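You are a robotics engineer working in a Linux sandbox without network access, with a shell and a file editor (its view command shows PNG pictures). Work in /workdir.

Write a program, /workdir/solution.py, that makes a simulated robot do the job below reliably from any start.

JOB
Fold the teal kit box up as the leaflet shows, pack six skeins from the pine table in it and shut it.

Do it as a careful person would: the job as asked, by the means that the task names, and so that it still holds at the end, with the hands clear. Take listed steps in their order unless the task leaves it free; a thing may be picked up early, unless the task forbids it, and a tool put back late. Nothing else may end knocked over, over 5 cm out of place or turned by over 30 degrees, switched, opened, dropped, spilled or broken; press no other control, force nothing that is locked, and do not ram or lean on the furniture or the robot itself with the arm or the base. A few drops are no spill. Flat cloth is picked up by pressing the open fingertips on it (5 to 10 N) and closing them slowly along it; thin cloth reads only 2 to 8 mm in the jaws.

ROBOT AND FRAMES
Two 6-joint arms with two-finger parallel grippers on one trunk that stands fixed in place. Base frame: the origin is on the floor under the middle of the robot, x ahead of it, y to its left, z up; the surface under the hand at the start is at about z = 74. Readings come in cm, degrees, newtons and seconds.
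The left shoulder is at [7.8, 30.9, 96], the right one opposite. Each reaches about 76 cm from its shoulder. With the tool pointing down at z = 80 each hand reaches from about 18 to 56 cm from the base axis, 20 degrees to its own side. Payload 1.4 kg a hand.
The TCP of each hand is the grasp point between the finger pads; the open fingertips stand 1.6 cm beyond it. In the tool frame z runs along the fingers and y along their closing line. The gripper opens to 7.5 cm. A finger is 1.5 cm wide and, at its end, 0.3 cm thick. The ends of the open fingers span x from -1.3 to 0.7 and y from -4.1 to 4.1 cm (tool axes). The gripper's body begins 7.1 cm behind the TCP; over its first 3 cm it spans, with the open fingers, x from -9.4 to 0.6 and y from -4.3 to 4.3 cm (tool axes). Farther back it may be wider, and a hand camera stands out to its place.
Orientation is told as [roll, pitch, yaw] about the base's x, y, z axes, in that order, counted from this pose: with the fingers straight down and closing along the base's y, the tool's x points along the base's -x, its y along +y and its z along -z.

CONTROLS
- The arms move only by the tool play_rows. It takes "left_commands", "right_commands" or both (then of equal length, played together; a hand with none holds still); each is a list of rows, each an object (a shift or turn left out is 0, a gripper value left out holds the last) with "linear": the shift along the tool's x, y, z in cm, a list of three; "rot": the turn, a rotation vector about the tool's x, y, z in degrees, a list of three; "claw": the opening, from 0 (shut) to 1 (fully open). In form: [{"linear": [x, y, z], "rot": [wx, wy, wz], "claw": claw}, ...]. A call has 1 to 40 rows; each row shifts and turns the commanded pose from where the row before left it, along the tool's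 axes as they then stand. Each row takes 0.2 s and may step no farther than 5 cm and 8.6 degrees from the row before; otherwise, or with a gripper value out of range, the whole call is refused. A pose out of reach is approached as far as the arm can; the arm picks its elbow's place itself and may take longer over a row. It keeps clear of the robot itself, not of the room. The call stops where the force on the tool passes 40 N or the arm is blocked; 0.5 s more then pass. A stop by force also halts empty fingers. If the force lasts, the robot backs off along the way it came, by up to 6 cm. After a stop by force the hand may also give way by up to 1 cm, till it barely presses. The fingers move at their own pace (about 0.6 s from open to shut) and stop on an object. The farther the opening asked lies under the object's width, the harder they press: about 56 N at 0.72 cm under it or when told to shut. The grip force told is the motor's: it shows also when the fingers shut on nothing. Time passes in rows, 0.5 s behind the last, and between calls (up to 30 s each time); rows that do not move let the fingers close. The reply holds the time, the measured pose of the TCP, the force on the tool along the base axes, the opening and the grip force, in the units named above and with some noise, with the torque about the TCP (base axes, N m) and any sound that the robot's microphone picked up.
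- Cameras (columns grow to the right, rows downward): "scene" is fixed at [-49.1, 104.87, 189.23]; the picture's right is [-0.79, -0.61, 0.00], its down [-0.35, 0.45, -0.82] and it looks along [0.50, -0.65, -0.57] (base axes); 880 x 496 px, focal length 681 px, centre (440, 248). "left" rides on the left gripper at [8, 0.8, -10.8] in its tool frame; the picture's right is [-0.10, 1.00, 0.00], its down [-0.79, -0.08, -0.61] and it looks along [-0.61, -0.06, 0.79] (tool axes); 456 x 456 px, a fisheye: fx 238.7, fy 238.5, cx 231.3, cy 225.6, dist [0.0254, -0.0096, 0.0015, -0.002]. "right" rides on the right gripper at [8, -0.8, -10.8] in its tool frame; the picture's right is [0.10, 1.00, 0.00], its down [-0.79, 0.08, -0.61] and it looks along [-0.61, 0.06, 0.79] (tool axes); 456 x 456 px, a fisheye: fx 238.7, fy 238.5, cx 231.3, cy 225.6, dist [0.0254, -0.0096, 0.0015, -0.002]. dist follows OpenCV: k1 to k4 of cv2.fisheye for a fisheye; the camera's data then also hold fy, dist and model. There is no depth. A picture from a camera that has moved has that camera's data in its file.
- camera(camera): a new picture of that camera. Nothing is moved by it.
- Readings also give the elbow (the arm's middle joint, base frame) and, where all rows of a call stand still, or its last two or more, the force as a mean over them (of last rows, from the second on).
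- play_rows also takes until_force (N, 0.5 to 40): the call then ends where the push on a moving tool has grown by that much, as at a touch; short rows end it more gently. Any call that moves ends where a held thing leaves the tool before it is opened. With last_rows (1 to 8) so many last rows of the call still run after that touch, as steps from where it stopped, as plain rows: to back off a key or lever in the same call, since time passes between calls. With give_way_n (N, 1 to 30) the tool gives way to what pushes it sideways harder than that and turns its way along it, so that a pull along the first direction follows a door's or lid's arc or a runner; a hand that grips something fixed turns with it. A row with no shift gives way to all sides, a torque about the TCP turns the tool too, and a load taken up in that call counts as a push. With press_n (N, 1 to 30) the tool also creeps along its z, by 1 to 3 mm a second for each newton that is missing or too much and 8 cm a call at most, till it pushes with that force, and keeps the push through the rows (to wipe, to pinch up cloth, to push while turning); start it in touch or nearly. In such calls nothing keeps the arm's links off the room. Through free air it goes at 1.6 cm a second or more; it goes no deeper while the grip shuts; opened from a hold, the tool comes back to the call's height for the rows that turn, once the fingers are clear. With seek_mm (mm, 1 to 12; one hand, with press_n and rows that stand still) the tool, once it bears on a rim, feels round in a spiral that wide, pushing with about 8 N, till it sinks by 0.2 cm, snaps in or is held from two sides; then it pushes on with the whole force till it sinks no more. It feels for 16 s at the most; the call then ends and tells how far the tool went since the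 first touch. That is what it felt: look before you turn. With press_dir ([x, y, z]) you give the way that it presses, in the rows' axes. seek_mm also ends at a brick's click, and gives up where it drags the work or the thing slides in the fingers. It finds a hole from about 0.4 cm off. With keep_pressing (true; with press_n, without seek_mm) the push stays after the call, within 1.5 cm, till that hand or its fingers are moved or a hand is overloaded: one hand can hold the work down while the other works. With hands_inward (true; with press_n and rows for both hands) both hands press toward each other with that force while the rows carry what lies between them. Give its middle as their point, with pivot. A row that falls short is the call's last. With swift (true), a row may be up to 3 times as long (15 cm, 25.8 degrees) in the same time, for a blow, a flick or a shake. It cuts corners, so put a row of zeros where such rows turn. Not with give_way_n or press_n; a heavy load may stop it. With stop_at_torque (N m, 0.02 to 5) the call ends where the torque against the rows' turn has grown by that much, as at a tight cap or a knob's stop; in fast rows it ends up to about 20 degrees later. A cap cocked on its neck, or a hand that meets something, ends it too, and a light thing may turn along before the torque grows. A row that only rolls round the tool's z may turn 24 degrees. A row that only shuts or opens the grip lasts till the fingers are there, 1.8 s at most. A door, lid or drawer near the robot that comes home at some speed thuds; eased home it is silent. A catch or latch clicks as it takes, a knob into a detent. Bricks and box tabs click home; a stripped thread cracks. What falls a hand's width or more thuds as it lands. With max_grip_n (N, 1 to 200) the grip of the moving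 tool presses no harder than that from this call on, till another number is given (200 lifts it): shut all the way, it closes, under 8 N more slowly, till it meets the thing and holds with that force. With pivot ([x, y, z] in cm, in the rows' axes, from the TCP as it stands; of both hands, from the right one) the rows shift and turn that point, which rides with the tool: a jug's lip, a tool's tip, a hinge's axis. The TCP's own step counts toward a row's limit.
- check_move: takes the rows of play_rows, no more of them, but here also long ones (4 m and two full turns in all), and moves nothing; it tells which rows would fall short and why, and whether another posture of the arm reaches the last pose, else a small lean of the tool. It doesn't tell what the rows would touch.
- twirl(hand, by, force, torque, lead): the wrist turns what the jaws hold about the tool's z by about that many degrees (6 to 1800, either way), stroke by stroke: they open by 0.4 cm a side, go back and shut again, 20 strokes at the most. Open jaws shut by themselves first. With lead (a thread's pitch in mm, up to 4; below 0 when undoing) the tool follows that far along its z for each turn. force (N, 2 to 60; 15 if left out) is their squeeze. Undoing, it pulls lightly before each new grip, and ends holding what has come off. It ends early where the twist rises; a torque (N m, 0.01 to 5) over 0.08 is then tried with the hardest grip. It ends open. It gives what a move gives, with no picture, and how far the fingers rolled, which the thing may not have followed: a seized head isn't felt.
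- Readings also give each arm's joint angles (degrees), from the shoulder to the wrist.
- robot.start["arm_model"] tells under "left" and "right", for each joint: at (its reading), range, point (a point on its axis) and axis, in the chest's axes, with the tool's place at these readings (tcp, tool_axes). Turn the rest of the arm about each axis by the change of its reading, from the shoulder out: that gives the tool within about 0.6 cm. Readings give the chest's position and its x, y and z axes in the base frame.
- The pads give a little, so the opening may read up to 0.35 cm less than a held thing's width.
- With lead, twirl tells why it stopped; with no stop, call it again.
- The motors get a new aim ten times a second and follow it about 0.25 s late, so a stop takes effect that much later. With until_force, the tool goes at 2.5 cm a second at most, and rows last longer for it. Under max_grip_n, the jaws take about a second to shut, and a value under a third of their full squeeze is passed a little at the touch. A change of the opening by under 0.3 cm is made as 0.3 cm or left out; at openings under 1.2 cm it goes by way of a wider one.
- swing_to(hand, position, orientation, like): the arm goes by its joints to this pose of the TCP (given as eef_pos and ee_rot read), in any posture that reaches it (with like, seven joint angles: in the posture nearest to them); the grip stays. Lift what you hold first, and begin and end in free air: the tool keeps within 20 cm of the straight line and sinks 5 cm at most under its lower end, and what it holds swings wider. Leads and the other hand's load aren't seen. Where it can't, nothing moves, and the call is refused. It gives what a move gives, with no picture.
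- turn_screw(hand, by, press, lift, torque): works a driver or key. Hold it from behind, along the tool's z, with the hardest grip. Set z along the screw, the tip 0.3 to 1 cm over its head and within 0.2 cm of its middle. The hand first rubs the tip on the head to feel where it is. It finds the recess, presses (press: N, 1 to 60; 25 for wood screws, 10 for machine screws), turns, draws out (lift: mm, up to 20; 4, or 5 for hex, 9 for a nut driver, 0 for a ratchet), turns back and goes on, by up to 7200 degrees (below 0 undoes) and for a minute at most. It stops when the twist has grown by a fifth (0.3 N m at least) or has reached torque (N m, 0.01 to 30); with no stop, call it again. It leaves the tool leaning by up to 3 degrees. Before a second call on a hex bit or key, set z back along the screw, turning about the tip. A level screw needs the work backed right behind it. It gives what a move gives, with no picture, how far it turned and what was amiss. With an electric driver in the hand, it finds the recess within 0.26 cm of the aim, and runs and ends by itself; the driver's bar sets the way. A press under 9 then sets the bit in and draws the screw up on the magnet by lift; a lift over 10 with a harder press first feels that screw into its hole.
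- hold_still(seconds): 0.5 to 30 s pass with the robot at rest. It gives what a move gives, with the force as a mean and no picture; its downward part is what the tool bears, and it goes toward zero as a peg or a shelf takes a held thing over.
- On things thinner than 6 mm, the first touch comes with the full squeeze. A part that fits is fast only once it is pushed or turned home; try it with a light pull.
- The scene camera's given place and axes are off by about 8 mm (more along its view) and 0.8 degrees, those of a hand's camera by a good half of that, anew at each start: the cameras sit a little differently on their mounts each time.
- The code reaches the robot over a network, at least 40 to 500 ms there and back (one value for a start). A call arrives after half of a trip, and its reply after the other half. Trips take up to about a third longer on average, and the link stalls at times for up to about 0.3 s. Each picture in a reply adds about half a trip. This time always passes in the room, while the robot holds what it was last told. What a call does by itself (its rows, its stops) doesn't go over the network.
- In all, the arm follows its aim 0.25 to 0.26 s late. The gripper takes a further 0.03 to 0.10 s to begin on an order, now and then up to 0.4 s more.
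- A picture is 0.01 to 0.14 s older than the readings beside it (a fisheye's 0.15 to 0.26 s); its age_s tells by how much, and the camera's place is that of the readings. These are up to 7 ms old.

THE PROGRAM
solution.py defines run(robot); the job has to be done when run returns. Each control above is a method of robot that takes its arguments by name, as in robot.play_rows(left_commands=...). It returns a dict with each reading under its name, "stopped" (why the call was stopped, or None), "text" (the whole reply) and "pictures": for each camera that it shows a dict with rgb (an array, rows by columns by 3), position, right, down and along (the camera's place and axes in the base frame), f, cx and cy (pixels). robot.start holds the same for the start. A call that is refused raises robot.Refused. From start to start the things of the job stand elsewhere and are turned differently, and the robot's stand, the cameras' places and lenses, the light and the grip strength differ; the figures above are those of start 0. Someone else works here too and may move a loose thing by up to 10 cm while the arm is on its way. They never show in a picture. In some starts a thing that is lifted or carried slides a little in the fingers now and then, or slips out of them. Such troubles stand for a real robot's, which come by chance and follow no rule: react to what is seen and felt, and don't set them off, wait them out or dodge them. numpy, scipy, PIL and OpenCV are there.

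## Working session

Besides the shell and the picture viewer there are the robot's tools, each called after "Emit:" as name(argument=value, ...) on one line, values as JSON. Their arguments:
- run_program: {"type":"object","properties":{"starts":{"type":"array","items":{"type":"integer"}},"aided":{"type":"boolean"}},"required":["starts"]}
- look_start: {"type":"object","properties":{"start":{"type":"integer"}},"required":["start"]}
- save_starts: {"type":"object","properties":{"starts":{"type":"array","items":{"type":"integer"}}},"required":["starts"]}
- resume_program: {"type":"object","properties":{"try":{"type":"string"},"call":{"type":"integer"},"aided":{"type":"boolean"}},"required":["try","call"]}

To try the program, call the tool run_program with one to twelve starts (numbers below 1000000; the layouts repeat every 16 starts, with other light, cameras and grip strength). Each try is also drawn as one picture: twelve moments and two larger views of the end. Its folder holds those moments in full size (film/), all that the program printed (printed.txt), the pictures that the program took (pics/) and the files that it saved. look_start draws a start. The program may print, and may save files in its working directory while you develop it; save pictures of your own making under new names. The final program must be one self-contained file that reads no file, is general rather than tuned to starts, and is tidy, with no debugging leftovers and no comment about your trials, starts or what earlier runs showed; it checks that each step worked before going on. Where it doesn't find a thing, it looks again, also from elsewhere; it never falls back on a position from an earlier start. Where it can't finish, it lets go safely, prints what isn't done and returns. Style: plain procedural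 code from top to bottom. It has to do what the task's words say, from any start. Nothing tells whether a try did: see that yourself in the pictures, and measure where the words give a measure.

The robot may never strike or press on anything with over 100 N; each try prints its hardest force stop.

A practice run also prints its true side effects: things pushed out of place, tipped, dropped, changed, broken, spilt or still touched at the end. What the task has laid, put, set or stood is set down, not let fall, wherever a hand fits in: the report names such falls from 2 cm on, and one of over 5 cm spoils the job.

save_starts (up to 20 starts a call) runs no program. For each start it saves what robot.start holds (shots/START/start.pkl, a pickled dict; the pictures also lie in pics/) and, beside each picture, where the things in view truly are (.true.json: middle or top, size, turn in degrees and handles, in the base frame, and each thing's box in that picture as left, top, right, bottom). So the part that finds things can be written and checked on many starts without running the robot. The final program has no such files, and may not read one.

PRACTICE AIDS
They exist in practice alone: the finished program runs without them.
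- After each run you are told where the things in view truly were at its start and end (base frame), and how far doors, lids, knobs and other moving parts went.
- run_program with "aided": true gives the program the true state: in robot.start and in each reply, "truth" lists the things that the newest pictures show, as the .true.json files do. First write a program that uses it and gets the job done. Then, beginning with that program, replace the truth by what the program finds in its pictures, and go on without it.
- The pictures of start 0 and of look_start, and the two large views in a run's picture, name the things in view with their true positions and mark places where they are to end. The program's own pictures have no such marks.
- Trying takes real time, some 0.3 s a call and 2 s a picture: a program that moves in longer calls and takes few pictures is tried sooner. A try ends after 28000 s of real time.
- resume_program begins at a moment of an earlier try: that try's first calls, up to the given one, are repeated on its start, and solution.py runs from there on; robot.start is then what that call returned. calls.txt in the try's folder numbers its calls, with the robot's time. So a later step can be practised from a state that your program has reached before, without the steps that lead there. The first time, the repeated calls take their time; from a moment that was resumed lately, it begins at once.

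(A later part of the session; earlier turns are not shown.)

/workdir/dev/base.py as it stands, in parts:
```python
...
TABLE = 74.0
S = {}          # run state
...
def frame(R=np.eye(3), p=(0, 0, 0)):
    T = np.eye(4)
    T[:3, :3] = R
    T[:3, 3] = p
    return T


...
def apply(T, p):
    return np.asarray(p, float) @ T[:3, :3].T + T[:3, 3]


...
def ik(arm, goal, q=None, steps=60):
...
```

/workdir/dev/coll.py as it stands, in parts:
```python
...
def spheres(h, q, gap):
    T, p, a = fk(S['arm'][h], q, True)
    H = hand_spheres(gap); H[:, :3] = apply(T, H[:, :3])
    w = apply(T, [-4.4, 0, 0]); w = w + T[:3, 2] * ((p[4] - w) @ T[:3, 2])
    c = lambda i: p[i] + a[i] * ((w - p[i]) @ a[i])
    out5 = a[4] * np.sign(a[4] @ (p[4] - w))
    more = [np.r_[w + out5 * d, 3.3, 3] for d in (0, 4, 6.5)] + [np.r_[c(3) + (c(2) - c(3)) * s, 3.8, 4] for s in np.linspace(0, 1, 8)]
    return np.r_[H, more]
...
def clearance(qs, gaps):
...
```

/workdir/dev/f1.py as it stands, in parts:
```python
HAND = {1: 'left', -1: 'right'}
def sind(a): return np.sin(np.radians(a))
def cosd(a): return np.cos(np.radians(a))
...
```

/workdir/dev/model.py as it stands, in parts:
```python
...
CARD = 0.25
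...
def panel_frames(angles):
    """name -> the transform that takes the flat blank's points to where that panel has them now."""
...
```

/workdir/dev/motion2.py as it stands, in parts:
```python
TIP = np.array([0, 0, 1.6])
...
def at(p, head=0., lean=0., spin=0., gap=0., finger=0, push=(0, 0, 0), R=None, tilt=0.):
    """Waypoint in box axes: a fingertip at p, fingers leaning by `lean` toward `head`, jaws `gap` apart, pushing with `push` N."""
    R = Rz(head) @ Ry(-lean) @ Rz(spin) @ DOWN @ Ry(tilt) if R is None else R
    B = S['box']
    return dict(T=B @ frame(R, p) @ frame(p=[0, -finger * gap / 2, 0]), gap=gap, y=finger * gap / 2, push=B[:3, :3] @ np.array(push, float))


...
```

```bash
cd /workdir/dev; cat motion2.py f1.py f2.py f4.py e8.py mk.sh
```

```text
TIP = np.array([0, 0, 1.6])
CAL7 = {'left': ([-0.09, 0.69, -0.17, -0.1, 0.57, -1.6], [0.43, 0.06, 0.09, 0.54, -0.6, -0.65]),
        'right': ([-1.28, 1.05, -0.26, 0.96, -1.45, -2.67], [0.04, 0.05, -0.05, -0.37, 0.0, -0.13])}
NAMES = {'right side': 'sideR', 'left side': 'sideL', 'right front ear': 'fearR', 'left front ear': 'fearL', 'right back ear': 'bearR',
         'left back ear': 'bearL', 'front wall': 'front', 'wall top': 'rim', 'inner wall': 'inner', 'back wall': 'back', 'lid': 'lid',
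         'lid flap': 'flap', 'left lid wing': 'wingL', 'right lid wing': 'wingR'}


def log(*a):
    with open('/dev/null' if S.get('dry') else 'log.txt', 'a') as f:
        print(*[np.round(x, 2).tolist() if isinstance(x, (np.ndarray, float)) else x for x in a], file=None if S.get('dry') else f)


def begin(robot):
    r = robot.start
    S.update(robot=robot, r=r, cmd={h: read_pose(r, h) for h in HANDS}, shots=[], calls=0, ang={})
    if 'arm_model' in r:
        S['arm'] = {h: arm_of(r, h) for h in HANDS}
    else:
        S['arm'] = pickle.load(open('/workdir/runs/003_start7/shots.pkl', 'rb'))['arm']
    S['off'] = {h: np.array(CAL7[h][0]) for h in HANDS}
    S.update(aim={}, q={}, slack={})
    resync()
    S['box'] = frame(Rz(1.75), [38.8, 3.0, 74.0])
    S['stage'] = ''
    if r['time'] > 0:
        import glob
        for f in sorted(glob.glob('/workdir/runs/*/state_*.pkl'))[::-1]:
            d = pickle.load(open(f, 'rb'))
            if abs(d['r']['time'] - r['time']) < 1.5 and np.allclose(d['r']['left_eef_pos'], r['left_eef_pos'], atol=.1) and np.allclose(d['r']['right_eef_pos'], r['right_eef_pos'], atol=.1):
                S.update(d); log('resumed', f); break
        else:
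            log('NO STATE')
    truth(r)


def mark(tag):
    S['stage'] = tag
    if S.get('dry'): return log('MARK', tag, S['calls'])
    log('MARK', tag, 'call', S['calls'], 'time', S['r']['time'])
    pickle.dump({k: v for k, v in S.items() if k not in ('robot', 'shots')}, open(f'state_{tag}.pkl', 'wb'))


def truth(r):
    seen = {}
    for t in r.get('truth', []):
        if t['name'] == 'teal kit box':
            S['tbox'] = t['centre'] + [t['yaw'] + 90, t['tilt']]
        elif t['name'][13:] in NAMES:
            seen[NAMES[t['name'][13:]]] = t['now']
    S['ang'].update(seen)
    S['seen'] = seen
    return seen


def rebox():
    if S.get('dry'): return
    x, y, z, a, tilt = S['tbox']
    S['box'] = frame(Rz(a), [x, y, 74])


def true_pose(h):
    q, arm = joints(S['r'], h), S['arm'][h]
    return read_pose(S['r'], h) @ inv(fk(arm, q)) @ fk(arm, q + S['off'][h])


def tip(h):
    return apply(inv(S['box']) @ true_pose(h), TIP + [0, S['aim'][h]['y'], 0])


def say(tag='', hands=HANDS):
    if S.get('dry'): return
    r = S['r']
    log(f"{S['calls']}", tag, *[f"{h[0]} {' '.join('%.2f' % v for v in tip(h))} F{' '.join('%.1f' % v for v in felt(h))} o{r[h + '_opening']:.1f}" for h in hands],
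        'box', *S.get('tbox'), '|', ' '.join(f'{k}={v:.0f}' for k, v in sorted(S['ang'].items()) if abs(v) > .6 and k in S['seen']))


STIFF = np.array([80., 80, 80, 10, 10, 10])
DRAG = np.array([.2, .65, .45, .3, .33, .3])


def at(p, head=0., lean=0., spin=0., gap=0., finger=0, push=(0, 0, 0), R=None, tilt=0.):
    """Waypoint in box axes: a fingertip at p, fingers leaning by `lean` toward `head`, jaws `gap` apart, pushing with `push` N."""
    R = Rz(head) @ Ry(-lean) @ Rz(spin) @ DOWN @ Ry(tilt) if R is None else R
    B = S['box']
    return dict(T=B @ frame(R, p) @ frame(p=[0, -finger * gap / 2, 0]), gap=gap, y=finger * gap / 2, push=B[:3, :3] @ np.array(push, float))


def between(a, b, s):
    return {k: blend(a[k], b[k], s) if k == 'T' else a[k] + (b[k] - a[k]) * s for k in a}


def command_for(h, w):
    arm = S['arm'][h]
    q, e = ik(arm, w['T'] @ frame(p=-TIP), S['q'][h])
    if e > .3 and S.get('said') != S['calls']:
        S['said'] = S['calls']; log('UNREACHABLE', S['calls'] + 1, h, apply(inv(S['box']), w['T'][:3, 3]), q.round(), e)
    S['slack'][h] = np.clip(S['slack'][h] + (q - S['q'][h]) * 2, -DRAG, DRAG)
    S['q'][h] = q
    _, pts, axs = fk(arm, q, True)
    torque = np.cross(axs, apply(w['T'], [0, w['y'], 0]) - pts) @ w['push'] / 100
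    S.setdefault('qc', {})[h] = q + np.degrees(torque / STIFF)
    return fk(arm, q - S['off'][h] + S['slack'][h] + np.degrees(torque / STIFF))


def play(paths, **opts):
    n = max(len(p) for p in paths.values())
    steps, worst = [], {}
    last = dict(S['cmd'])
    for k in range(n):
        ws = {h: p[min(k, len(p) - 1)] for h, p in paths.items()}
        G = {h: command_for(h, w) for h, w in ws.items()}
        if S.get('dry'):
            for key, v in clearance({**S['q'], **S['qc']}, {h: ws.get(h, S['aim'][h])['gap'] for h in HANDS}).items():
                worst[key] = min(worst.get(key, v), v)
        m = max(int(np.linalg.norm(rotvec(last[h][:3, :3].T @ G[h][:3, :3])) / 8.4) + 1 for h in G)
        steps += [{h: (blend(last[h], G[h], (i + 1) / m), ws[h]) for h in G} for i in range(m)]
        last = G
    bad = [f'{k} {v[0]:.1f} {v[1]}' for k, v in worst.items() if v[0] < (4.5 if k == 'hands' else 4.5 if k[0] == 'p' else -4)]
    if bad: log('TIGHT', S['calls'] + 1, *bad)
    for i in range(0, len(steps), 40):
        args = {h + '_commands': [] for h in paths}
        for step in steps[i:i + 40]:
            for h, (G, w) in step.items():
                D = inv(S['cmd'][h]) @ G
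                args[h + '_commands'].append({'linear': D[:3, 3].tolist(), 'rot': rotvec(D[:3, :3]).tolist(), 'claw': float(np.clip(w['gap'] / 7.5, 0, 1))})
                S['cmd'][h], S['aim'][h] = G, w
        r = S['r'] = S['robot'].play_rows(**args, **opts)
        S['calls'] += 1
        truth(r)
        extra = [l for l in r['text'].split('\n') if not l.startswith(('time', 'left_', 'right_', 'chest', 'left joints', 'right joints', 'stops so', 'stopped in'))]
        if any(extra): log('TEXT', extra)
        if r['stopped'] or 'out of reach' in r['text']:
            log('STOPPED', r['stopped'])
            resync([h for h in HANDS if r['stopped'] or h + ' hand out of reach' in r['text']])
            if 'out of reach' in r['text']: raise SystemExit
            break
    return r


def resync(hands=HANDS):
    for h in hands:
        S['cmd'][h] = read_pose(S['r'], h)
        S['q'][h] = joints(S['r'], h) + S['off'][h]
        S['slack'][h] = np.zeros(6)
        S['aim'][h] = dict(T=true_pose(h) @ frame(p=TIP), gap=S['aim'].get(h, {}).get('gap', S['r'][h + '_opening']), y=0., push=np.zeros(3))


def move(left=None, right=None, speed=15., **opts):
    goals = {h: (g if isinstance(g, list) else [g]) for h, g in (('left', left), ('right', right)) if g is not None}
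    paths = {h: [] for h in goals}
    now = {h: S['aim'][h] for h in goals}
    for k in range(max(len(g) for g in goals.values())):
        to = {h: g[min(k, len(g) - 1)] for h, g in goals.items()}
        n = 1
        for h in goals:
            D = inv(now[h]['T']) @ to[h]['T']
            n = max(n, np.linalg.norm(D[:3, 3]) / (speed * .2), np.linalg.norm(rotvec(D[:3, :3])) / min(7.5, speed * .8),
                    np.linalg.norm(now[h]['push'] - to[h]['push']) / 5, abs(now[h]['gap'] - to[h]['gap']) / 2.5)
        n = int(np.ceil(n))
        for h in goals:
            paths[h] += [between(now[h], to[h], (i + 1) / n) for i in range(n)]
        now = to
    return play(paths, **opts)


def felt(h):
    """Force that the fingertip exerts, from the joints' give (box axes)."""
    arm = S['arm'][h]
    q = ik(arm, read_pose(S['r'], h), joints(S['r'], h))[0]
    give = ik(arm, S['cmd'][h], q)[0] - q
    T, pts, axs = fk(arm, q, True)
    J = np.cross(axs, apply(T, TIP + [0, S['aim'][h]['y'], 0]) - pts) / 100
    A = np.degrees(J / STIFF[:, None]) / DRAG[:, None]
    return S['box'][:3, :3].T @ np.linalg.lstsq(A, (give - S['slack'][h] * .7) / DRAG, rcond=None)[0]


def shot(cam, tag=''):
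    if S.get('dry'): S['calls'] += 1; return
    r = S['robot'].camera(camera=cam)
    S['calls'] += 1
    pic = r['pictures'][cam]
    truth(r)
    S['shots'].append(dict(cam=cam, tag=tag, pic=pic, truth=r.get('truth'), ang=dict(S['ang']), tbox=S.get('tbox'),
                           r={k: v for k, v in S['r'].items() if k not in ('pictures', 'truth')}, cmd=dict(S['cmd'])))
    pickle.dump(dict(shots=S['shots'], arm=S.get('arm')), open('shots.pkl', 'wb'))
    return pic



HAND = {1: 'left', -1: 'right'}
def sind(a): return np.sin(np.radians(a))
def cosd(a): return np.cos(np.radians(a))
def go(s, ws, **k): return move(**{HAND[s]: ws}, **k)
def mat(s, p, head=0., lean=0., spin=0., gap=0., finger=0, push=(0, 0, 0), tilt=0.):
    """As at(), told for the left hand and mirrored for the right."""
    m = np.array([1, s, 1])
    return at(np.array(p) * m, head * s, lean, spin * s, gap, finger * s, np.array(push) * m, tilt=tilt)
def park(s): go(s, mat(s, [-4, 22, 16], -90, 10, 90, 7.5))
def hold(s, x, y, force=22, head=-90, lean=30, spin=90, brace=(0, 0)):
    w = lambda z, f=0, k=0: mat(s, [x, y, z], head, lean, spin, push=(k * brace[0], k * brace[1], -f))
    go(s, w(10)); go(s, [w(1), w(-.2, 3), w(-.2, force), w(-.2, force, 1)], speed=8)
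    S['hold' + HAND[s]] = [w(-.2), w(10)]
def unhold(s): go(s, S['hold' + HAND[s]])

def fold_side(s, top=160):
    H = [HAND[s]]
    t = lambda p, lean, f=(0, 0, 0): mat(s, p, -90, lean, 90, 7.5, 1, f)
    arc = lambda a, r=4.7: np.array([0, 9.65 + r * cosd(a), r * sind(a)])
    z0 = np.array([0, -.3, -.42])
    go(s, [t([0, 15.5, 8], 8), t([0, 15.5, 1.5], 8)])
    go(s, [t([0, 15.2, -.4], 8, [0, 0, -2]), t(arc(0) + z0, 8, [0, -2, -2]), t(arc(0) + z0, 8, [0, -9, -1])], speed=5); say('edge', H)
    go(s, [t(arc(5) + z0, 8, [0, -10, 2.5]), t(arc(24) + z0, 8, [0, -10, 2.5])], speed=8); say('lift', H)
    go(s, [t(arc(10) + z0, 8, [0, -4, 1]), t([0, 15.5, .5], 20), t([0, 15.5, 0], 40)]); say('rest', H)
    go(s, [t([0, 15.2, -.4], 40, [0, 0, -1.5]), t([0, 13.3, -.4], 40, [0, -4, -1])], speed=5); say('under', H)
    f = lambda a, n, u: [0, -(n * cosd(a) + u * sind(a)), -n * sind(a) + u * cosd(a)]
    w = lambda a, r, n, u: t(arc(a, r) + [0, 0, -.3], 40, f(a, n, u))
    go(s, [w(20, 4.3, 4, 3.5), w(35, 4.1, 3, 4), w(50, 3.7, 2, 4)] + [w(a, 3.7, 0, 4) for a in np.linspace(65, 132, 6)], speed=8); say('135', H)
    go(s, [w(140, 3.7, 0, 8), w(148, 3.7, 0, 14), w(top, 3.7, 0, 18)], speed=5); say('top', H); wait(4); say('top', H); wait(6); say('top', H)
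    go(s, [w(a, 3.7, 0, 0) for a in (top - 20, top - 40, 70)] + [t([0, 13, 9], 20)], speed=10); say('free', H)


def wait(n):
    S['r'] = S['robot'].hold_still(seconds=n); truth(S['r']); S['calls'] += 1

def fold_ear(s, e, top, first=40):
    """e = -1 front, +1 back."""
    H = [HAND[s]]
    def w(a, gap=0., z=2.5, off=0.):
        d = np.array([e * cosd(a), -sind(a), 0]); n = np.array([-e * sind(a), -cosd(a), 0])
        return mat(s, np.array([e * 6.55, 9.75, z]) + 3.2 * d - off * n, 0, 0, np.degrees(np.arctan2(d[1], d[0])), gap)
    a0 = first if e < 0 else 0
    if e < 0:
        o = lambda z, x=-10.3, y=14, gap=7.5: mat(s, [x, y, z], 0, 0, a0 - 180, gap, -1)
        go(s, [o(8), o(2.5)]); say('down', H)
        go(s, [o(2.5, -9.8, 10.8, 4), w(a0, .6)], speed=5)
    else:
        go(s, [w(a0, 5.5, 8, .8), w(a0, 5.5, 2.5, .8)]); say('down', H)
        go(s, w(a0, .6), speed=5)
    grip(s, 0); say('pinch', H)
    go(s, [w(a) for a in np.linspace(a0, top, 10)], speed=8); wait(6); say('top', H)
    go(s, [w(a) for a in np.linspace(top, top * .6, 5)], speed=8)
    go(s, [w(top * .6, 3), w(top * .6, 3, 8)], speed=10); say('free', H)

def lift_front(s, y=3):
    H = [HAND[s]]
    t = lambda x, z, f=(0, 0), lean=8, gap=7.5: mat(s, [x, y, z], 0, lean, -90, gap, -1, [f[0], 0, f[1]], np.interp(z, [4, 8], [0, -10]))
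    go(s, [t(-13, 8), t(-14, 2.5), t(-17.6, 1.5)]); shot(H[0], 'edge')
    go(s, [t(-17.4, -.3, (0, -4)), t(-16.6, -.3, (2, -4)), t(-16.6, -.3, (8, -2))], speed=5); say('edge', H)
    def w(a, n, u=3):
        return t(-6.9 - 9.6 * cosd(a), 9.6 * sind(a) - .3, (n * cosd(a) + u * sind(a), u * cosd(a) - n * sind(a)), gap=np.interp(a, [30, 60], [7.5, 3]))
    for a, n, u in ((12, 8, 1.5), (25, 8, 2.5), (40, 8, 2.5), (55, 7, 2.5), (70, 6, 2.5), (90, 5, 2.5)):
        go(s, [w(a - 7, n, u), w(a, n, u)], speed=8); say(a, H)
    shot(H[0], 'up')
    wait(4)
    go(s, [w(75, 0, 0), t(-13, 8, gap=3), t(-13, 13, gap=3)]); say('free', H)

def roll_front(s, y=3):
    H = [HAND[s]]
    t = lambda x, z, f=(0, 0), gap=4.5, lean=0: mat(s, [x, y, z], 0, lean, -90, gap, 1, [f[0], 0, f[1]], -10)
    go(s, [t(-14.3, 11, gap=0), t(-14.3, 5.5, gap=0)])
    go(s, [t(-12, 6.6, (1.5, 0), 0), t(-9.5, 7.8, (2, 0), 2), t(-7, 8.2, (2, 0), 4.5)], speed=8); say('push', H)
    w = lambda a, u=4.5, gap=4.5, r=3.7: t(-6.7 + r * sind(a), 4.8 + r * cosd(a), (u * cosd(a), -u * sind(a)), gap)
    for a in (20, 45, 70, 90):
        go(s, [w(a - 10), w(a)], speed=6); say(a, H)
    shot(H[0], 'flat'); shot(HAND[-s], 'flat'); mark('half')
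    go(s, t(-3.1, 3.6, (0, -4), 4.6), speed=6); say('down', H)
    go(s, t(-3.6, 2.4, (0, -4), 3.6), speed=6); say('down', H); shot(H[0], 'down')
    go(s, t(-4.0, 1.3, (0, -2), 3.1), speed=6); say('down', H)
    go(s, [t(-5.0, 1.3, (0, 0), 2.1), t(-6.5, 1.3, (0, 0), 0)], speed=3, max_grip_n=40); wait(2); say('shut', H); shot(H[0], 'shut')
    go(s, t(-5.0, 1.3, (0, 0), 3.1), speed=3); wait(1); say('open', H)
    go(s, t(-5.0, 12, (0, 0), 3.1)); say('free', H); shot(H[0], 'free')

def grip(s, gap, force=200):
    S['r'] = S['robot'].play_rows(**{HAND[s] + '_commands': [{'claw': gap / 7.5}]}, max_grip_n=force); truth(S['r']); S['calls'] += 1
    S['aim'][HAND[s]] = dict(S['aim'][HAND[s]], gap=gap)

def turned(w, axis, deg, about, push=None):
    B = S['box']; R = rot(axis, deg); c = np.array(about, float)
    return dict(w, T=B @ frame(R, c - R @ c) @ inv(B) @ w['T'], push=w['push'] if push is None else B[:3, :3] @ np.array(push, float))

def tip_forward(s, top=45):
    H = [HAND[s]]
    w = lambda z, gap: mat(s, [1, 9.85, z], 0, 0, 0, gap, tilt=20)
    go(s, [w(8, 4), w(1.8, 4)]); grip(s, 0); say('pinch', H)
    p = w(1.8, 0)
    for a in np.linspace(0, top, 4)[1:]:
        go(s, [turned(p, [0, 1, 0], -b, [-6.9, 0, 0], [0, 0, -min(b / 3, 6)]) for b in (a - 8, a)], speed=8); say(a, H)
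    wait(5); say('top', H); shot(HAND[-s]); shot('scene')
    go(s, [turned(p, [0, 1, 0], -b, [-6.9, 0, 0]) for b in np.linspace(top, 0, 6)], speed=8); say('back', H)
    grip(s, 4); go(s, w(8, 4)); say('free', H); shot(HAND[-s])

def push_front(s, y=3):
    H = [HAND[s]]
    t = lambda x, z, f=(0, 0), lean=8, gap=3: mat(s, [x, y, z], 0, lean, -90, gap, -1, [f[0], 0, f[1]], np.interp(z, [2, 6], [0, -10]))
    def w(a, n, u=3, r=9.6):
        return t(-6.9 - r * cosd(a), r * sind(a) - 2, (n * cosd(a) + u * sind(a), u * cosd(a) - n * sind(a)))
    go(s, [t(-16.4, 6, lean=4), t(-16.4, 2.3, lean=4)])
    for a, n, u in ((30, 3, 1), (45, 3, 2.5), (60, 2, 2.5), (75, 1, 2.5), (90, 0, 3)):
        go(s, [w(a - 7, n, u), w(a, n, u)], speed=8); say(a, H)
    wait(4); shot(H[0], 'up')
    go(s, [w(75, 0, 0), t(-13, 8), t(-12, 13)]); say('free', H)

def crease_rim(s, y=2, top=118):
    H = [HAND[s]]
    def w(front, way, gap=0., f=(0, 0), r=3.2):
        return mat(s, [-6.9 - 4.7 * cosd(front) - r * cosd(way), y, .13 + 4.7 * sind(front) + r * sind(way)], 0, 90 - way, -90, gap, 0, [f[0], 0, f[1]])
    t = lambda x, z: mat(s, [x, y, z], 0, 0, -90, 7.5, -1)
    go(s, [t(-14.3, 12), t(-14.3, 6.2)]); go(s, [t(-13, 6.2), w(65, 85, 3)], speed=6); grip(s, 0); say('pinch', H)
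    go(s, [w(55, 90, 0, (0, -3)), w(35, 95, 0, (0, -5))], speed=8); say('', H)
    go(s, [w(8, 100, 0, (0, -6)), w(5, top, 0, (0, -6))], speed=8); say('', H); wait(5); shot(HAND[-s])
    go(s, [w(25, top), w(55, 115)], speed=8); say('', H)
    grip(s, 4); go(s, [w(55, 110, 4, r=5), mat(s, [-9, y, 11], 0, 0, -90, 4)]); say('free', H); shot(HAND[-s])

def roll_front(s, y=3):
    H = [HAND[s]]
    t = lambda x, z, f=(0, 0), gap=4.5, lean=0: mat(s, [x, y, z], 0, lean, -90, gap, 1, [f[0], 0, f[1]], -10)
    def w(front, way, u, gap=4.5, r=3.9):
        return t(-6.9 - 4.7 * cosd(front) - r * cosd(way) - .3 * sind(way), .13 + 4.7 * sind(front) + r * sind(way) - .1 * cosd(way), (u * sind(way), u * cosd(way)), gap)
    go(s, [t(-12, 11, gap=2), t(-12, 7, gap=2)])
    for a in ((55, 115, 1), (70, 138, 2), (82, 160, 3), (86, 180, 3.5)):
        go(s, w(*a), speed=6); say(a, H)
    shot(H[0], 'flat'); shot(HAND[-s], 'flat'); mark('half')
    go(s, t(-3.1, 3.6, (0, -4), 4.3), speed=6); say('down', H)
    go(s, t(-3.6, 2.4, (0, -4), 3.5), speed=6); say('down', H); shot(H[0], 'down')
    go(s, t(-4.0, 1.3, (0, -2), 3.1), speed=6); say('down', H)
    go(s, [t(-5.0, 1.3, (0, 0), 2.1), t(-6.3, 1.3, (0, 0), .7)], speed=3); grip(s, 0); wait(2); say('shut', H); shot(H[0], 'shut')
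    go(s, t(-5.0, 1.3, (0, 0), 3.1), speed=3); wait(1); say('open', H)
    go(s, t(-5.0, 12, (0, 0), 3.1)); say('free', H); shot(H[0], 'free')

def lift_front(s, y=3):
    H = [HAND[s]]
    a0 = S['ang'].get('front', 21)
    t = lambda x, z, f=(0, 0), lean=0, gap=3: mat(s, [x, y, z], 0, lean, -90, gap, -1, [f[0], 0, f[1]], np.interp(z, [2, 6], [0, -10]))
    e = lambda a, n, u, r=9.85: t(-6.9 - r * cosd(a), r * sind(a) - 1.7, (n, u))
    go(s, [t(-17.4, 6), t(-17.4, 9.85 * sind(a0) - 1.7)])
    go(s, [e(a0, 0, 0), e(a0 + 2, 3, 2)], speed=5); say('edge', H)
    for a, n, u in ((35, 3, 3), (50, 3, 2), (65, 3, 1), (80, 3, 0), (92, 3, 0)):
        go(s, [e(a - 7, n, u), e(a, n, u)], speed=8); say(a, H)
    wait(4)
    go(s, [e(70, 0, 0), t(-14.3, 7)]); say('free', H)

def roll_virgin(s, y=3):
    H = [HAND[s]]
    t = lambda x, z, f=(0, 0), gap=4.5, lean=0, finger=1: mat(s, [x, y, z], 0, lean, -90, gap, finger, [f[0], 0, f[1]], -10)
    w = lambda a, n, u, gap=0., r=3.9: t(-6.9 + r * sind(a) - .3 * cosd(a), 4.83 + r * cosd(a) + .1 * sind(a), (n * cosd(a) - u * sind(a), -n * sind(a) - u * cosd(a)), gap)
    go(s, [t(-14.3, 10, gap=3, finger=-1), t(-14.3, 10, gap=0), t(-14.3, 10, gap=0), t(-14.3, 6.1, gap=0)])
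    go(s, [t(-12.4, 6.6, gap=0), t(-10, 8.1, (1.5, 0), 0), w(0, 2.5, 0)], speed=8); say('up', H)
    for a, n, u, g in ((20, 6, 2, 0), (45, 6, 2, 2), (70, 6, 1, 4.3), (90, 6, 0, 4.6)):
        go(s, w(a, n, u, g), speed=6); say(a, H)
    shot(H[0], 'flat'); mark('half')
    go(s, t(-7.3, 3.6, (0, -6), 4.1, 0, -1), speed=6); say('down', H)
    go(s, t(-7.3, 2.6, (0, -6), 3.8, 0, -1), speed=6); say('down', H)
    go(s, t(-7.25, 1.6, (0, -4), 3.4, 0, -1), speed=6); say('down', H); shot(H[0], 'down')
    go(s, t(-7.25, 1.3, (0, -2), 2.5, 0, -1), speed=6); say('down', H)
    go(s, [t(-7.1, 1.3, (0, 0), 1.2, 0, -1)], speed=3); say('down', H); grip(s, 0); wait(2); say('shut', H); shot(H[0], 'shut'); mark('shut')
    go(s, t(-5.0, 1.3, (0, 0), 3.1), speed=3); wait(1); say('open', H)
    go(s, t(-5.0, 12, (0, 0), 3.1)); say('free', H); shot(H[0], 'free')

def run(robot):
    begin(robot)
    s = -1; H = ['right']; y = 5.5
    t = lambda x, z, f=(0, 0), gap=0., lean=0, finger=0: mat(s, [x, y, z], 0, lean, -90, gap, finger, [f[0], 0, f[1]], -10)
    go(s, t(-6.55, 2.2, (0, 4)), speed=3); wait(1); say('lift', H); mark('lifted')
    for f in (5, 12, 20):
        go(s, t(-6.55, 2.0, (0, -f)), speed=3); say(f, H)
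    grip(s, 0, 15); say('light', H)
    go(s, t(-6.55, 1.8, (0, -20)), speed=3); wait(1); say('push', H)
    go(s, t(-6.55, 1.8), speed=3)
    go(s, t(-6.55, 1.8, gap=3), speed=3); wait(1); say('open', H)
    go(s, t(-6.55, 10, gap=3)); say('free', H); shot('right'); shot('left'); mark('locked')
#!/bin/bash
cd /workdir/dev; cat base.py model.py motion2.py "$@" > ../solution.py; python3 -m py_compile ../solution.py
```

View /workdir/tmp/leaf.png

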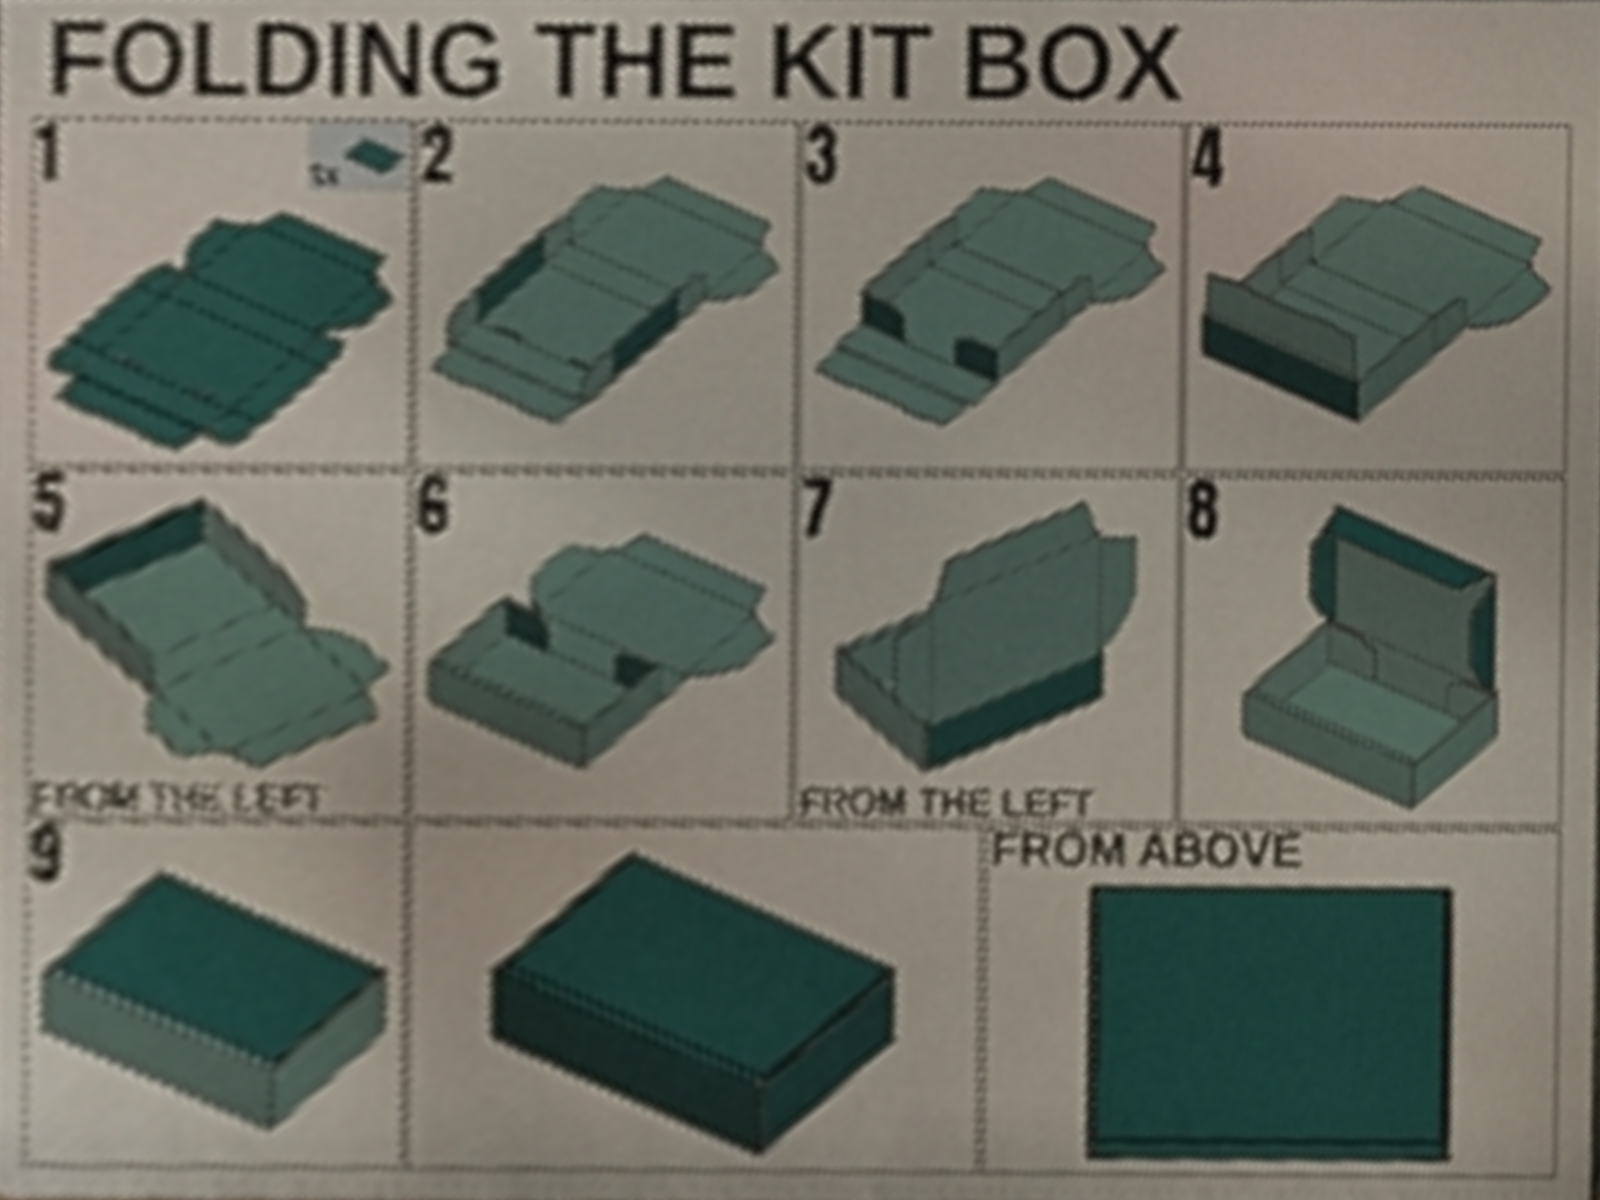

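```bash
cd /workdir; ls runs | tail -5; ls runs/040_start7 runs/040_start7/*/ ; cat dev/e7.py dev/plan.py dev/dry.py dev/coll.py dev/last.sh dev/v.sh dev/view.py; cat runs/040_start7/log.txt
```

```text
036_start7
037_start7
038_start7
039_start7
040_start7
runs/040_start7:
calls.txt
film
film.png
log.txt
pics
printed.txt
shots.pkl
solution.py
state_lifted.pkl
state_locked.pkl

runs/040_start7/film/:
00_184s.png
01_184s.png
02_184s.png
03_195s.png
04_195s.png
05_195s.png
06_195s.png
07_195s.png
08_195s.png
09_201s.png
10_201s.png
11_201s.png

runs/040_start7/pics/:
118_right.json
118_right.png
132_right.json
132_right.png
133_left.json
133_left.png

def run(robot):
    begin(robot)
    hold(1, 0, 4); fold_side(-1); unhold(1); park(1)
    hold(-1, 0, 3); fold_side(1); shot('left'); unhold(-1); rebox(); mark('sides')
    hold(-1, 4.5, 4, 15); fold_ear(1, -1, 149); unhold(-1); park(-1)
    hold(1, 4.5, 4, 15); fold_ear(-1, -1, 152); shot('right'); unhold(1); park(-1); rebox(); mark('ears')
    tip_forward(1); rebox(); mark('tipped')
    hold(1, 4, 4.4, 30, -130, 28, 98)
    lift_front(-1, 4); mark('front')
    roll_virgin(-1, 4); mark('rolled')
import sys
exec(open('/workdir/solution.py').read()+open('/workdir/dev/coll.py').read())
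S['dry']=True
begin(Dry(pickle.load(open('/workdir/shots/7/start.pkl','rb'))))
def setbox(x,y=0,a=0): S['box']=frame(Rz(a),[x,y,74])
exec(sys.argv[1])
import sys
exec(open('/workdir/solution.py').read()+open('/workdir/dev/coll.py').read())
st=pickle.load(open('/workdir/shots/7/start.pkl','rb'))
S['dry']=True
if len(sys.argv)>1:
    d=pickle.load(open(sys.argv[1],'rb')); rb=Dry(st); st2=dict(d['r']); st2.pop('arm_model',None)
    rb.start=st2; rb.r=dict(st2,text='',stopped=None); rb.T=dict(d['cmd'])
    run(rb)
else: run(Dry(st))
# dev only: sphere model of the arms, clearance logging and a dry robot
def hand_spheres(gap):
    out = []
    for d in (0.15, 1, 2, 3, 4, 5.2, 6.5, 7.5):
        t = np.interp(d, [0, 2, 4, 5.5, 8], [.3, .7, 1.4, 2.6, 2.7]); w = np.interp(d, [0, 2, 4, 6, 7, 8], [1.4, 3, 5, 8.5, 10, 10])
        for x in np.linspace(.7 - t / 2, .7 - w + t / 2, 5):
            out += [(x, s * (gap / 2 + t / 2), 1.6 - d, t / 2, 0) for s in (1, -1)]
    out += [(x, y, -8.4, 1.3, 1) for x in np.linspace(-8.1, -.7, 5) for y in (-3, -1, 1, 3)]
    out += [(-4.4, 0, z, 3., 1) for z in (-11, -13, -15, -17, -19)]
    out += [(x, 0, -11.5, 1.2, 2) for x in (0, 2, 4, 6)] + [(9, 0, -12.2, 2.9, 2)]
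    return np.array(out)
def spheres(h, q, gap):
    T, p, a = fk(S['arm'][h], q, True)
    H = hand_spheres(gap); H[:, :3] = apply(T, H[:, :3])
    w = apply(T, [-4.4, 0, 0]); w = w + T[:3, 2] * ((p[4] - w) @ T[:3, 2])
    c = lambda i: p[i] + a[i] * ((w - p[i]) @ a[i])
    out5 = a[4] * np.sign(a[4] @ (p[4] - w))
    more = [np.r_[w + out5 * d, 3.3, 3] for d in (0, 4, 6.5)] + [np.r_[c(3) + (c(2) - c(3)) * s, 3.8, 4] for s in np.linspace(0, 1, 8)]
    return np.r_[H, more]
PART = ['finger', 'body', 'cam', 'j5', 'forearm']
def clearance(qs, gaps):
    A, B = [spheres(h, qs[h], gaps[h]) for h in HANDS]
    D = np.linalg.norm(A[:, None, :3] - B[None, :, :3], axis=2) - A[:, None, 3] - B[None, :, 3]
    i, j = np.unravel_index(D.argmin(), D.shape)
    out = {'hands': (D.min(), PART[int(A[i, 4])] + '/' + PART[int(B[j, 4])])}
    for h, X in zip(HANDS, (A, B)):
        X = X[X[:, 4] > 0]; z = X[:, 2] - X[:, 3] - TABLE
        out['table' + h[0]] = (z.min(), PART[int(X[z.argmin(), 4])])
    for h, X in zip(HANDS, (A, B)):
        d = np.linalg.norm(np.maximum(np.abs(X[:, :3] - [PLAT[0] - 15, 0, PLAT[1] - 2.5]) - [15, 38, 2.5], 0), axis=1) - X[:, 3]
        out['plat' + h[0]] = (d.min(), PART[int(X[d.argmin(), 4])])
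    return out
PLAT = (15., 90.)
class Dry:
    def __init__(s, start):
        s.start = start; s.r = dict(start); s.arm = {h: arm_of(start, h) for h in HANDS}
        s.T = {h: read_pose(start, h) for h in HANDS}; s.q = {h: joints(start, h) for h in HANDS}
        s.r.update(text='', stopped=None)
    def play_rows(s, **k):
        s.r = dict(s.r)
        for h in HANDS:
            for row in k.get(h + '_commands', []):
                s.T[h] = s.T[h] @ frame(from_rotvec(row.get('rot', [0, 0, 0])), row.get('linear', [0, 0, 0])); s.r[h + '_opening'] = row['claw'] * 7.5
            s.q[h] = ik(s.arm[h], s.T[h], S['q'][h])[0]
            s.r[h + '_eef_pos'] = s.T[h][:3, 3]; s.r[h + '_ee_rot'] = Rot.from_matrix(s.T[h][:3, :3] @ DOWN).as_euler('xyz', degrees=True)
            s.r[h + '_joint angles'] = np.insert(s.q[h], 2, 0)
        return s.r
    def hold_still(s, **k): return s.r
    def camera(s, camera): return dict(s.r, pictures={camera: None})
def panel_points(angles, skip=('floor',)):
    F = panel_frames(angles); out = []
    for n, (par, _, _, poly) in PANELS.items():
        if n in skip: continue
        poly = np.array(poly, np.float32); lo, hi = poly.min(0), poly.max(0)
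        g = np.array([(x, y) for x in np.linspace(lo[0], hi[0], int((hi[0] - lo[0]) / .7) + 2) for y in np.linspace(lo[1], hi[1], int((hi[1] - lo[1]) / .7) + 2)
                      if cv2.pointPolygonTest(poly, (float(x), float(y)), True) > -.05])
        p = apply(F[n], np.c_[g, np.full(len(g), .125)])
        out.append(p[p[:, 2] > .6])
    return np.concatenate(out)
def best_holder(s, track, angles, xr=(-2, 6), yr=(-4, 8), n=1500, seed=0, z=0.):
    """track: list of (q, gap) of the other hand."""
    from scipy.spatial import cKDTree
    h = HAND[s]; o = HAND[-s]; rng = np.random.default_rng(seed)
    O = np.concatenate([spheres(o, q, g) for q, g in track[::max(1, len(track) // 14)]])
    tree = cKDTree(np.concatenate([apply(S['box'], panel_points(a)) for a in angles]))
    arm = S['arm'][h]
    def score(v):
        w = mat(s, [v[0], v[1], z], v[2], v[3], v[4]); q, e = ik(arm, w['T'] @ frame(p=-TIP), None, 25)
        if e > .1: return -9 - e, None
        X = spheres(h, q, 0)
        hands = (np.linalg.norm(X[:, None, :3] - O[None, :, :3], axis=2) - X[:, None, 3] - O[None, :, 3]).min()
        box = (tree.query(X[:, :3])[0] - X[:, 3]).min()
        Y = X[X[:, 4] > 0]; tab = (Y[:, 2] - Y[:, 3] - TABLE).min()
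        lim = np.minimum(q - arm['range'][:, 0], arm['range'][:, 1] - q).min()
        plat = (np.linalg.norm(np.maximum(np.abs(X[:, :3] - [0, 0, 87.5]) - [15, 38, 2.5], 0), axis=1) - X[:, 3]).min()
        return min(hands - 3.5, (box - .5) * 2, tab - 3, (lim - 6) / 3, plat - 4.5) - v[3] * .01, (hands, box, tab, lim, plat)
    lo = np.array([xr[0], yr[0], -180, 0, -180]); hi = np.array([xr[1], yr[1], 180, 38, 180])
    best = (-99, None, None)
    for i in range(n):
        v = rng.uniform(lo, hi) if i < n // 3 else np.clip(best[1] + rng.normal(size=5) * [1, 1, 15, 4, 15] * rng.choice([.3, 1]), lo, hi)
        sc, info = score(v)
        if sc > best[0]: best = (sc, v, info)
    print('holder', s, np.round(best[1], 1), 'hands/box/table/lim/plat', np.round(best[2], 1))
def record(s, fn):
    track = []; old = globals()['command_for']
    def rec(h, w):
        G = old(h, w)
        if h == HAND[s]: track.append((S['q'][h].copy(), w['gap']))
        return G
    globals()['command_for'] = rec
    fn(); globals()['command_for'] = old
    return track
#!/bin/bash
d=$(ls -d /workdir/runs/* | sort -V | tail -1); echo $d; cat $d/log.txt | cut -c1-${1:-230}
#!/bin/bash
# latest run's shots: v.sh "[idx]" cols scale
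n=$(ls -d /workdir/runs/* | sort -V | tail -1 | xargs basename | cut -d_ -f1); python3 /workdir/dev/view.py $((10#$n)) "${1:-range(8)}" ${2:-4} ${3:-.9}
import sys,pickle,cv2,numpy as np
def montage(ims,cols,path,labels=None,scale=1):
    h=max(i.shape[0] for i in ims); w=max(i.shape[1] for i in ims)
    rows=(len(ims)+cols-1)//cols
    M=np.zeros((h*rows,w*cols,3),np.uint8)
    for k,i in enumerate(ims):
        i=np.ascontiguousarray(i).copy()
        if labels: cv2.putText(i,str(labels[k]),(3,14),0,.5,(0,0,0),3);cv2.putText(i,str(labels[k]),(3,14),0,.5,(255,255,0),1)
        M[k//cols*h:k//cols*h+i.shape[0],k%cols*w:k%cols*w+i.shape[1]]=i
    if scale!=1: M=cv2.resize(M,None,fx=scale,fy=scale,interpolation=cv2.INTER_CUBIC if scale>1 else cv2.INTER_AREA)
    cv2.imwrite(path,M[...,::-1])
if __name__=='__main__':
    import glob
    d=pickle.load(open(glob.glob(f'/workdir/runs/{int(sys.argv[1]):03d}_*/shots.pkl')[0],'rb'))['shots']
    idx=eval(sys.argv[2]) if len(sys.argv)>2 else range(len(d))
    idx=[i for i in idx if i<len(d)]
    cols=int(sys.argv[3]) if len(sys.argv)>3 else 3
    montage([d[i]['pic']['rgb'] for i in idx],cols,'/workdir/tmp/v.png',[f"{i} {d[i]['cam']} {d[i]['tag']}" for i in idx],float(sys.argv[4]) if len(sys.argv)>4 else 1)
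    print(len(d))
resumed /workdir/runs/038_start7/state_shut.pkl
90 lift r -6.08 -5.53 2.75 F-0.7 0.8 1.4 o1.1 box 39.0 2.7 74.6 2.0 3 | back=4 bearL=-21 fearL=90 front=89 inner=102 rim=72 sideL=89 sideR=89
MARK lifted call 90 time 187.9
91 5 r -6.29 -5.52 2.11 F-0.5 0.5 -5.6 o1.1 box 38.9 2.7 74.3 2.0 1 | back=1 bearL=-21 fearL=90 front=90 inner=103 rim=70 sideL=89 sideR=89
92 12 r -6.53 -5.56 1.79 F-0.2 0.2 -10.9 o0.8 box 38.9 2.7 74.1 2.0 0 | bearL=-21 fearL=90 front=90 inner=111 rim=69 sideL=89 sideR=89
93 20 r -6.59 -5.57 1.74 F0.2 0.2 -18.9 o0.8 box 38.9 2.7 74.1 2.0 0 | bearL=-21 fearL=90 front=90 inner=111 rim=70 sideL=89 sideR=89
94 light r -6.60 -5.55 1.69 F0.1 0.1 -18.4 o0.9 box 38.9 2.7 74.1 2.0 0 | bearL=-21 fearL=90 front=90 inner=106 rim=74 sideL=89 sideR=89
TEXT ['heard: click, click']
96 push r -6.61 -5.57 1.57 F0.3 0.2 -19.7 o0.9 box 38.9 2.7 74.1 2.0 0 | bearL=-21 fearL=90 front=90 inner=100 rim=80 sideL=89 sideR=89
99 open r -6.41 -5.36 1.70 F-0.3 0.0 -0.3 o3.0 box 38.9 2.7 74.1 2.0 0 | bearL=-21 fearL=90 front=90 inner=99 rim=80 sideL=89 sideR=89
100 free r -6.38 -5.43 10.02 F0.1 0.4 -0.8 o3.0 box 38.9 2.7 74.1 2.0 0 | bearL=-21 fearL=90 front=90 inner=99 rim=80 sideL=89 sideR=89
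MARK locked call 102 time 200.9
```

View /workdir/start0/pics/000_scene.png

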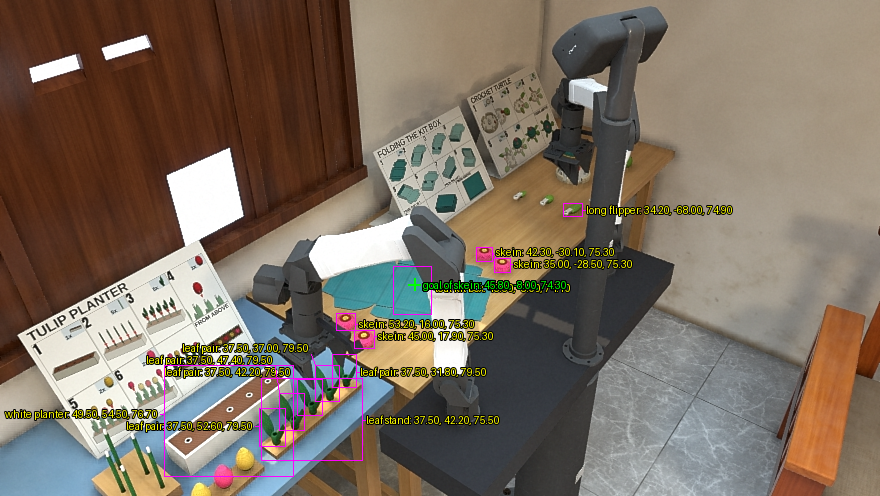

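```bash
cd /workdir/dev; sed -i 's/w(148, 3.7, 0, 14), w(top, 3.7, 0, 18)/w(148, 3.7, 0, 11), w(top, 3.7, 0, 11)/' f1.py
cat > f5.py <<'E'

MIR = np.diag([1., -1., 1.])
def on(s, name, angles, p, way, face=1, gap=0., off=0., finger=0, push=(0, 0, 0)):
    """Left-hand waypoint (mirrored for s=-1): tip at blank point p of a panel, fingers pointing along `way` in its plane."""
    F = panel_frames(angles)[name]
    z = np.array([cosd(way), sind(way), 0]); y = np.array([0, 0, face])
    R = F[:3, :3] @ np.array([np.cross(y, z), y, z]).T
    q = apply(F, [p[0], p[1], CARD / 2 + off])
    M = MIR if s < 0 else np.eye(3)
    return at(M @ q, R=M @ R @ M, gap=gap, finger=finger * s, push=M @ np.array(push, float))

def reach(s, ws):
    h = HAND[s]; arm = S['arm'][h]; q = None; out = []
    for w in ws:
        q, e = ik(arm, w['T'] @ frame(p=-TIP), q)
        lim = np.minimum(q - arm['range'][:, 0], arm['range'][:, 1] - q)
        X = spheres(h, q, w['gap']); Y = X[X[:, 4] > 0]
        plat = (np.linalg.norm(np.maximum(np.abs(X[:, :3] - [0, 0, 87.5]) - [15, 38, 2.5], 0), axis=1) - X[:, 3]).min()
        print('  q', q.round(), 'err %.1f lim %.0f j%d tab %.1f plat %.1f' % (e, lim.min(), lim.argmin() + 1, (Y[:, 2] - Y[:, 3] - TABLE).min(), plat))
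        out.append((q, w['gap']))
    return out
def apart(s, A, B):
    print('  apart', [('%.1f' % v[0], v[1]) for v in [clearance({HAND[s]: a[0], HAND[-s]: b[0]}, {HAND[s]: a[1], HAND[-s]: b[1]})['hands'] for a in A for b in B]])
E
echo "def run(robot): pass" > e0.py; ./mk.sh f1.py f2.py f4.py f5.py e0.py
python3 plan.py "
for bx in (30,36):
  setbox(bx); print('box',bx)
  for face in (1,-1):
    w=on(1,'wingL',dict(back=90),(21,12.3),-125,face); print(face, w['T'][:3,:3].round(2).tolist())
  A=reach(1,[on(1,'wingL',dict(back=b,wingL=a),(21,12.3),-125,-1) for b,a in ((53,0),(70,0),(90,0),(90,45),(90,90),(90,120),(90,155),(70,155),(53,155),(35,155))])
"
```

```text
box 30
1 [[0.0, -1.0, -0.0], [-0.57, 0.0, -0.82], [0.82, 0.0, -0.57]]
-1 [[-0.0, 1.0, -0.0], [0.57, 0.0, -0.82], [-0.82, -0.0, -0.57]]
  q [  6.  69.  39.  88.  32. -80.] err 6.4 lim 0 j4 tab 7.1 plat 19.5
  q [  7.  38.  86.  65.  33. -77.] err 0.0 lim 23 j4 tab 11.0 plat 24.0
  q [ 10.  12. 121.  33.  36. -73.] err 0.0 lim 34 j5 tab 11.9 plat 18.1
  q [ 26. -13. 153. -14.  75. -11.] err 0.0 lim 22 j3 tab 11.9 plat 5.2
  q [ 53.  -4. 142.   1. 131.  37.] err 0.0 lim 33 j3 tab 11.9 plat -0.5
  q [ 58.  19. 112.  47. 145.  87.] err 0.0 lim 31 j6 tab 11.9 plat 2.1
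  q [ 55.  49.  66.  88. 136. 118.] err 5.7 lim 0 j4 tab 11.6 plat 9.9
  q [ 45.  69.  17.  88. 128. 112.] err 14.5 lim 0 j4 tab 18.1 plat 14.5
  q [ 39.  68.  22.  83. 123.  97.] err 20.3 lim 5 j4 tab 16.6 plat 15.7
  q [ 35.  74.  22.  81. 118.  85.] err 19.1 lim 7 j4 tab 12.5 plat 15.2
box 36
1 [[0.0, -1.0, -0.0], [-0.57, 0.0, -0.82], [0.82, 0.0, -0.57]]
-1 [[-0.0, 1.0, -0.0], [0.57, 0.0, -0.82], [-0.82, -0.0, -0.57]]
  q [  6.  82.  11.  88.  31. -77.] err 7.2 lim 0 j4 tab 6.6 plat 17.5
  q [  6. 118.   2.  88.  33. -85.] err 29.8 lim 0 j2 tab -18.4 plat 12.4
  q [  7. 118.   2.  88.  33. -88.] err 32.2 lim 0 j2 tab -18.7 plat 12.4
  q [ 10. 118.   2.  88.  44. -25.] err 39.3 lim 0 j2 tab -13.2 plat 12.2
  q [ 27. 118.   2.  88.  87.  32.] err 43.0 lim 0 j2 tab -14.7 plat 9.9
  q [ 47. 118.   2.  88. 135.  79.] err 34.7 lim 0 j2 tab -16.7 plat 4.5
  q [ 49. 118.   2.  88. 139. 118.] err 32.5 lim 0 j2 tab -20.2 plat 3.9
  q [ 41. 118.   2.  88. 130. 109.] err 33.7 lim 0 j2 tab -19.1 plat 6.5
  q [ 35.  67.  31.  80. 125.  91.] err 13.8 lim 8 j4 tab 13.2 plat 16.7
  q [ 32.  72.  31.  79. 121.  79.] err 15.4 lim 9 j4 tab 10.2 plat 16.3
```

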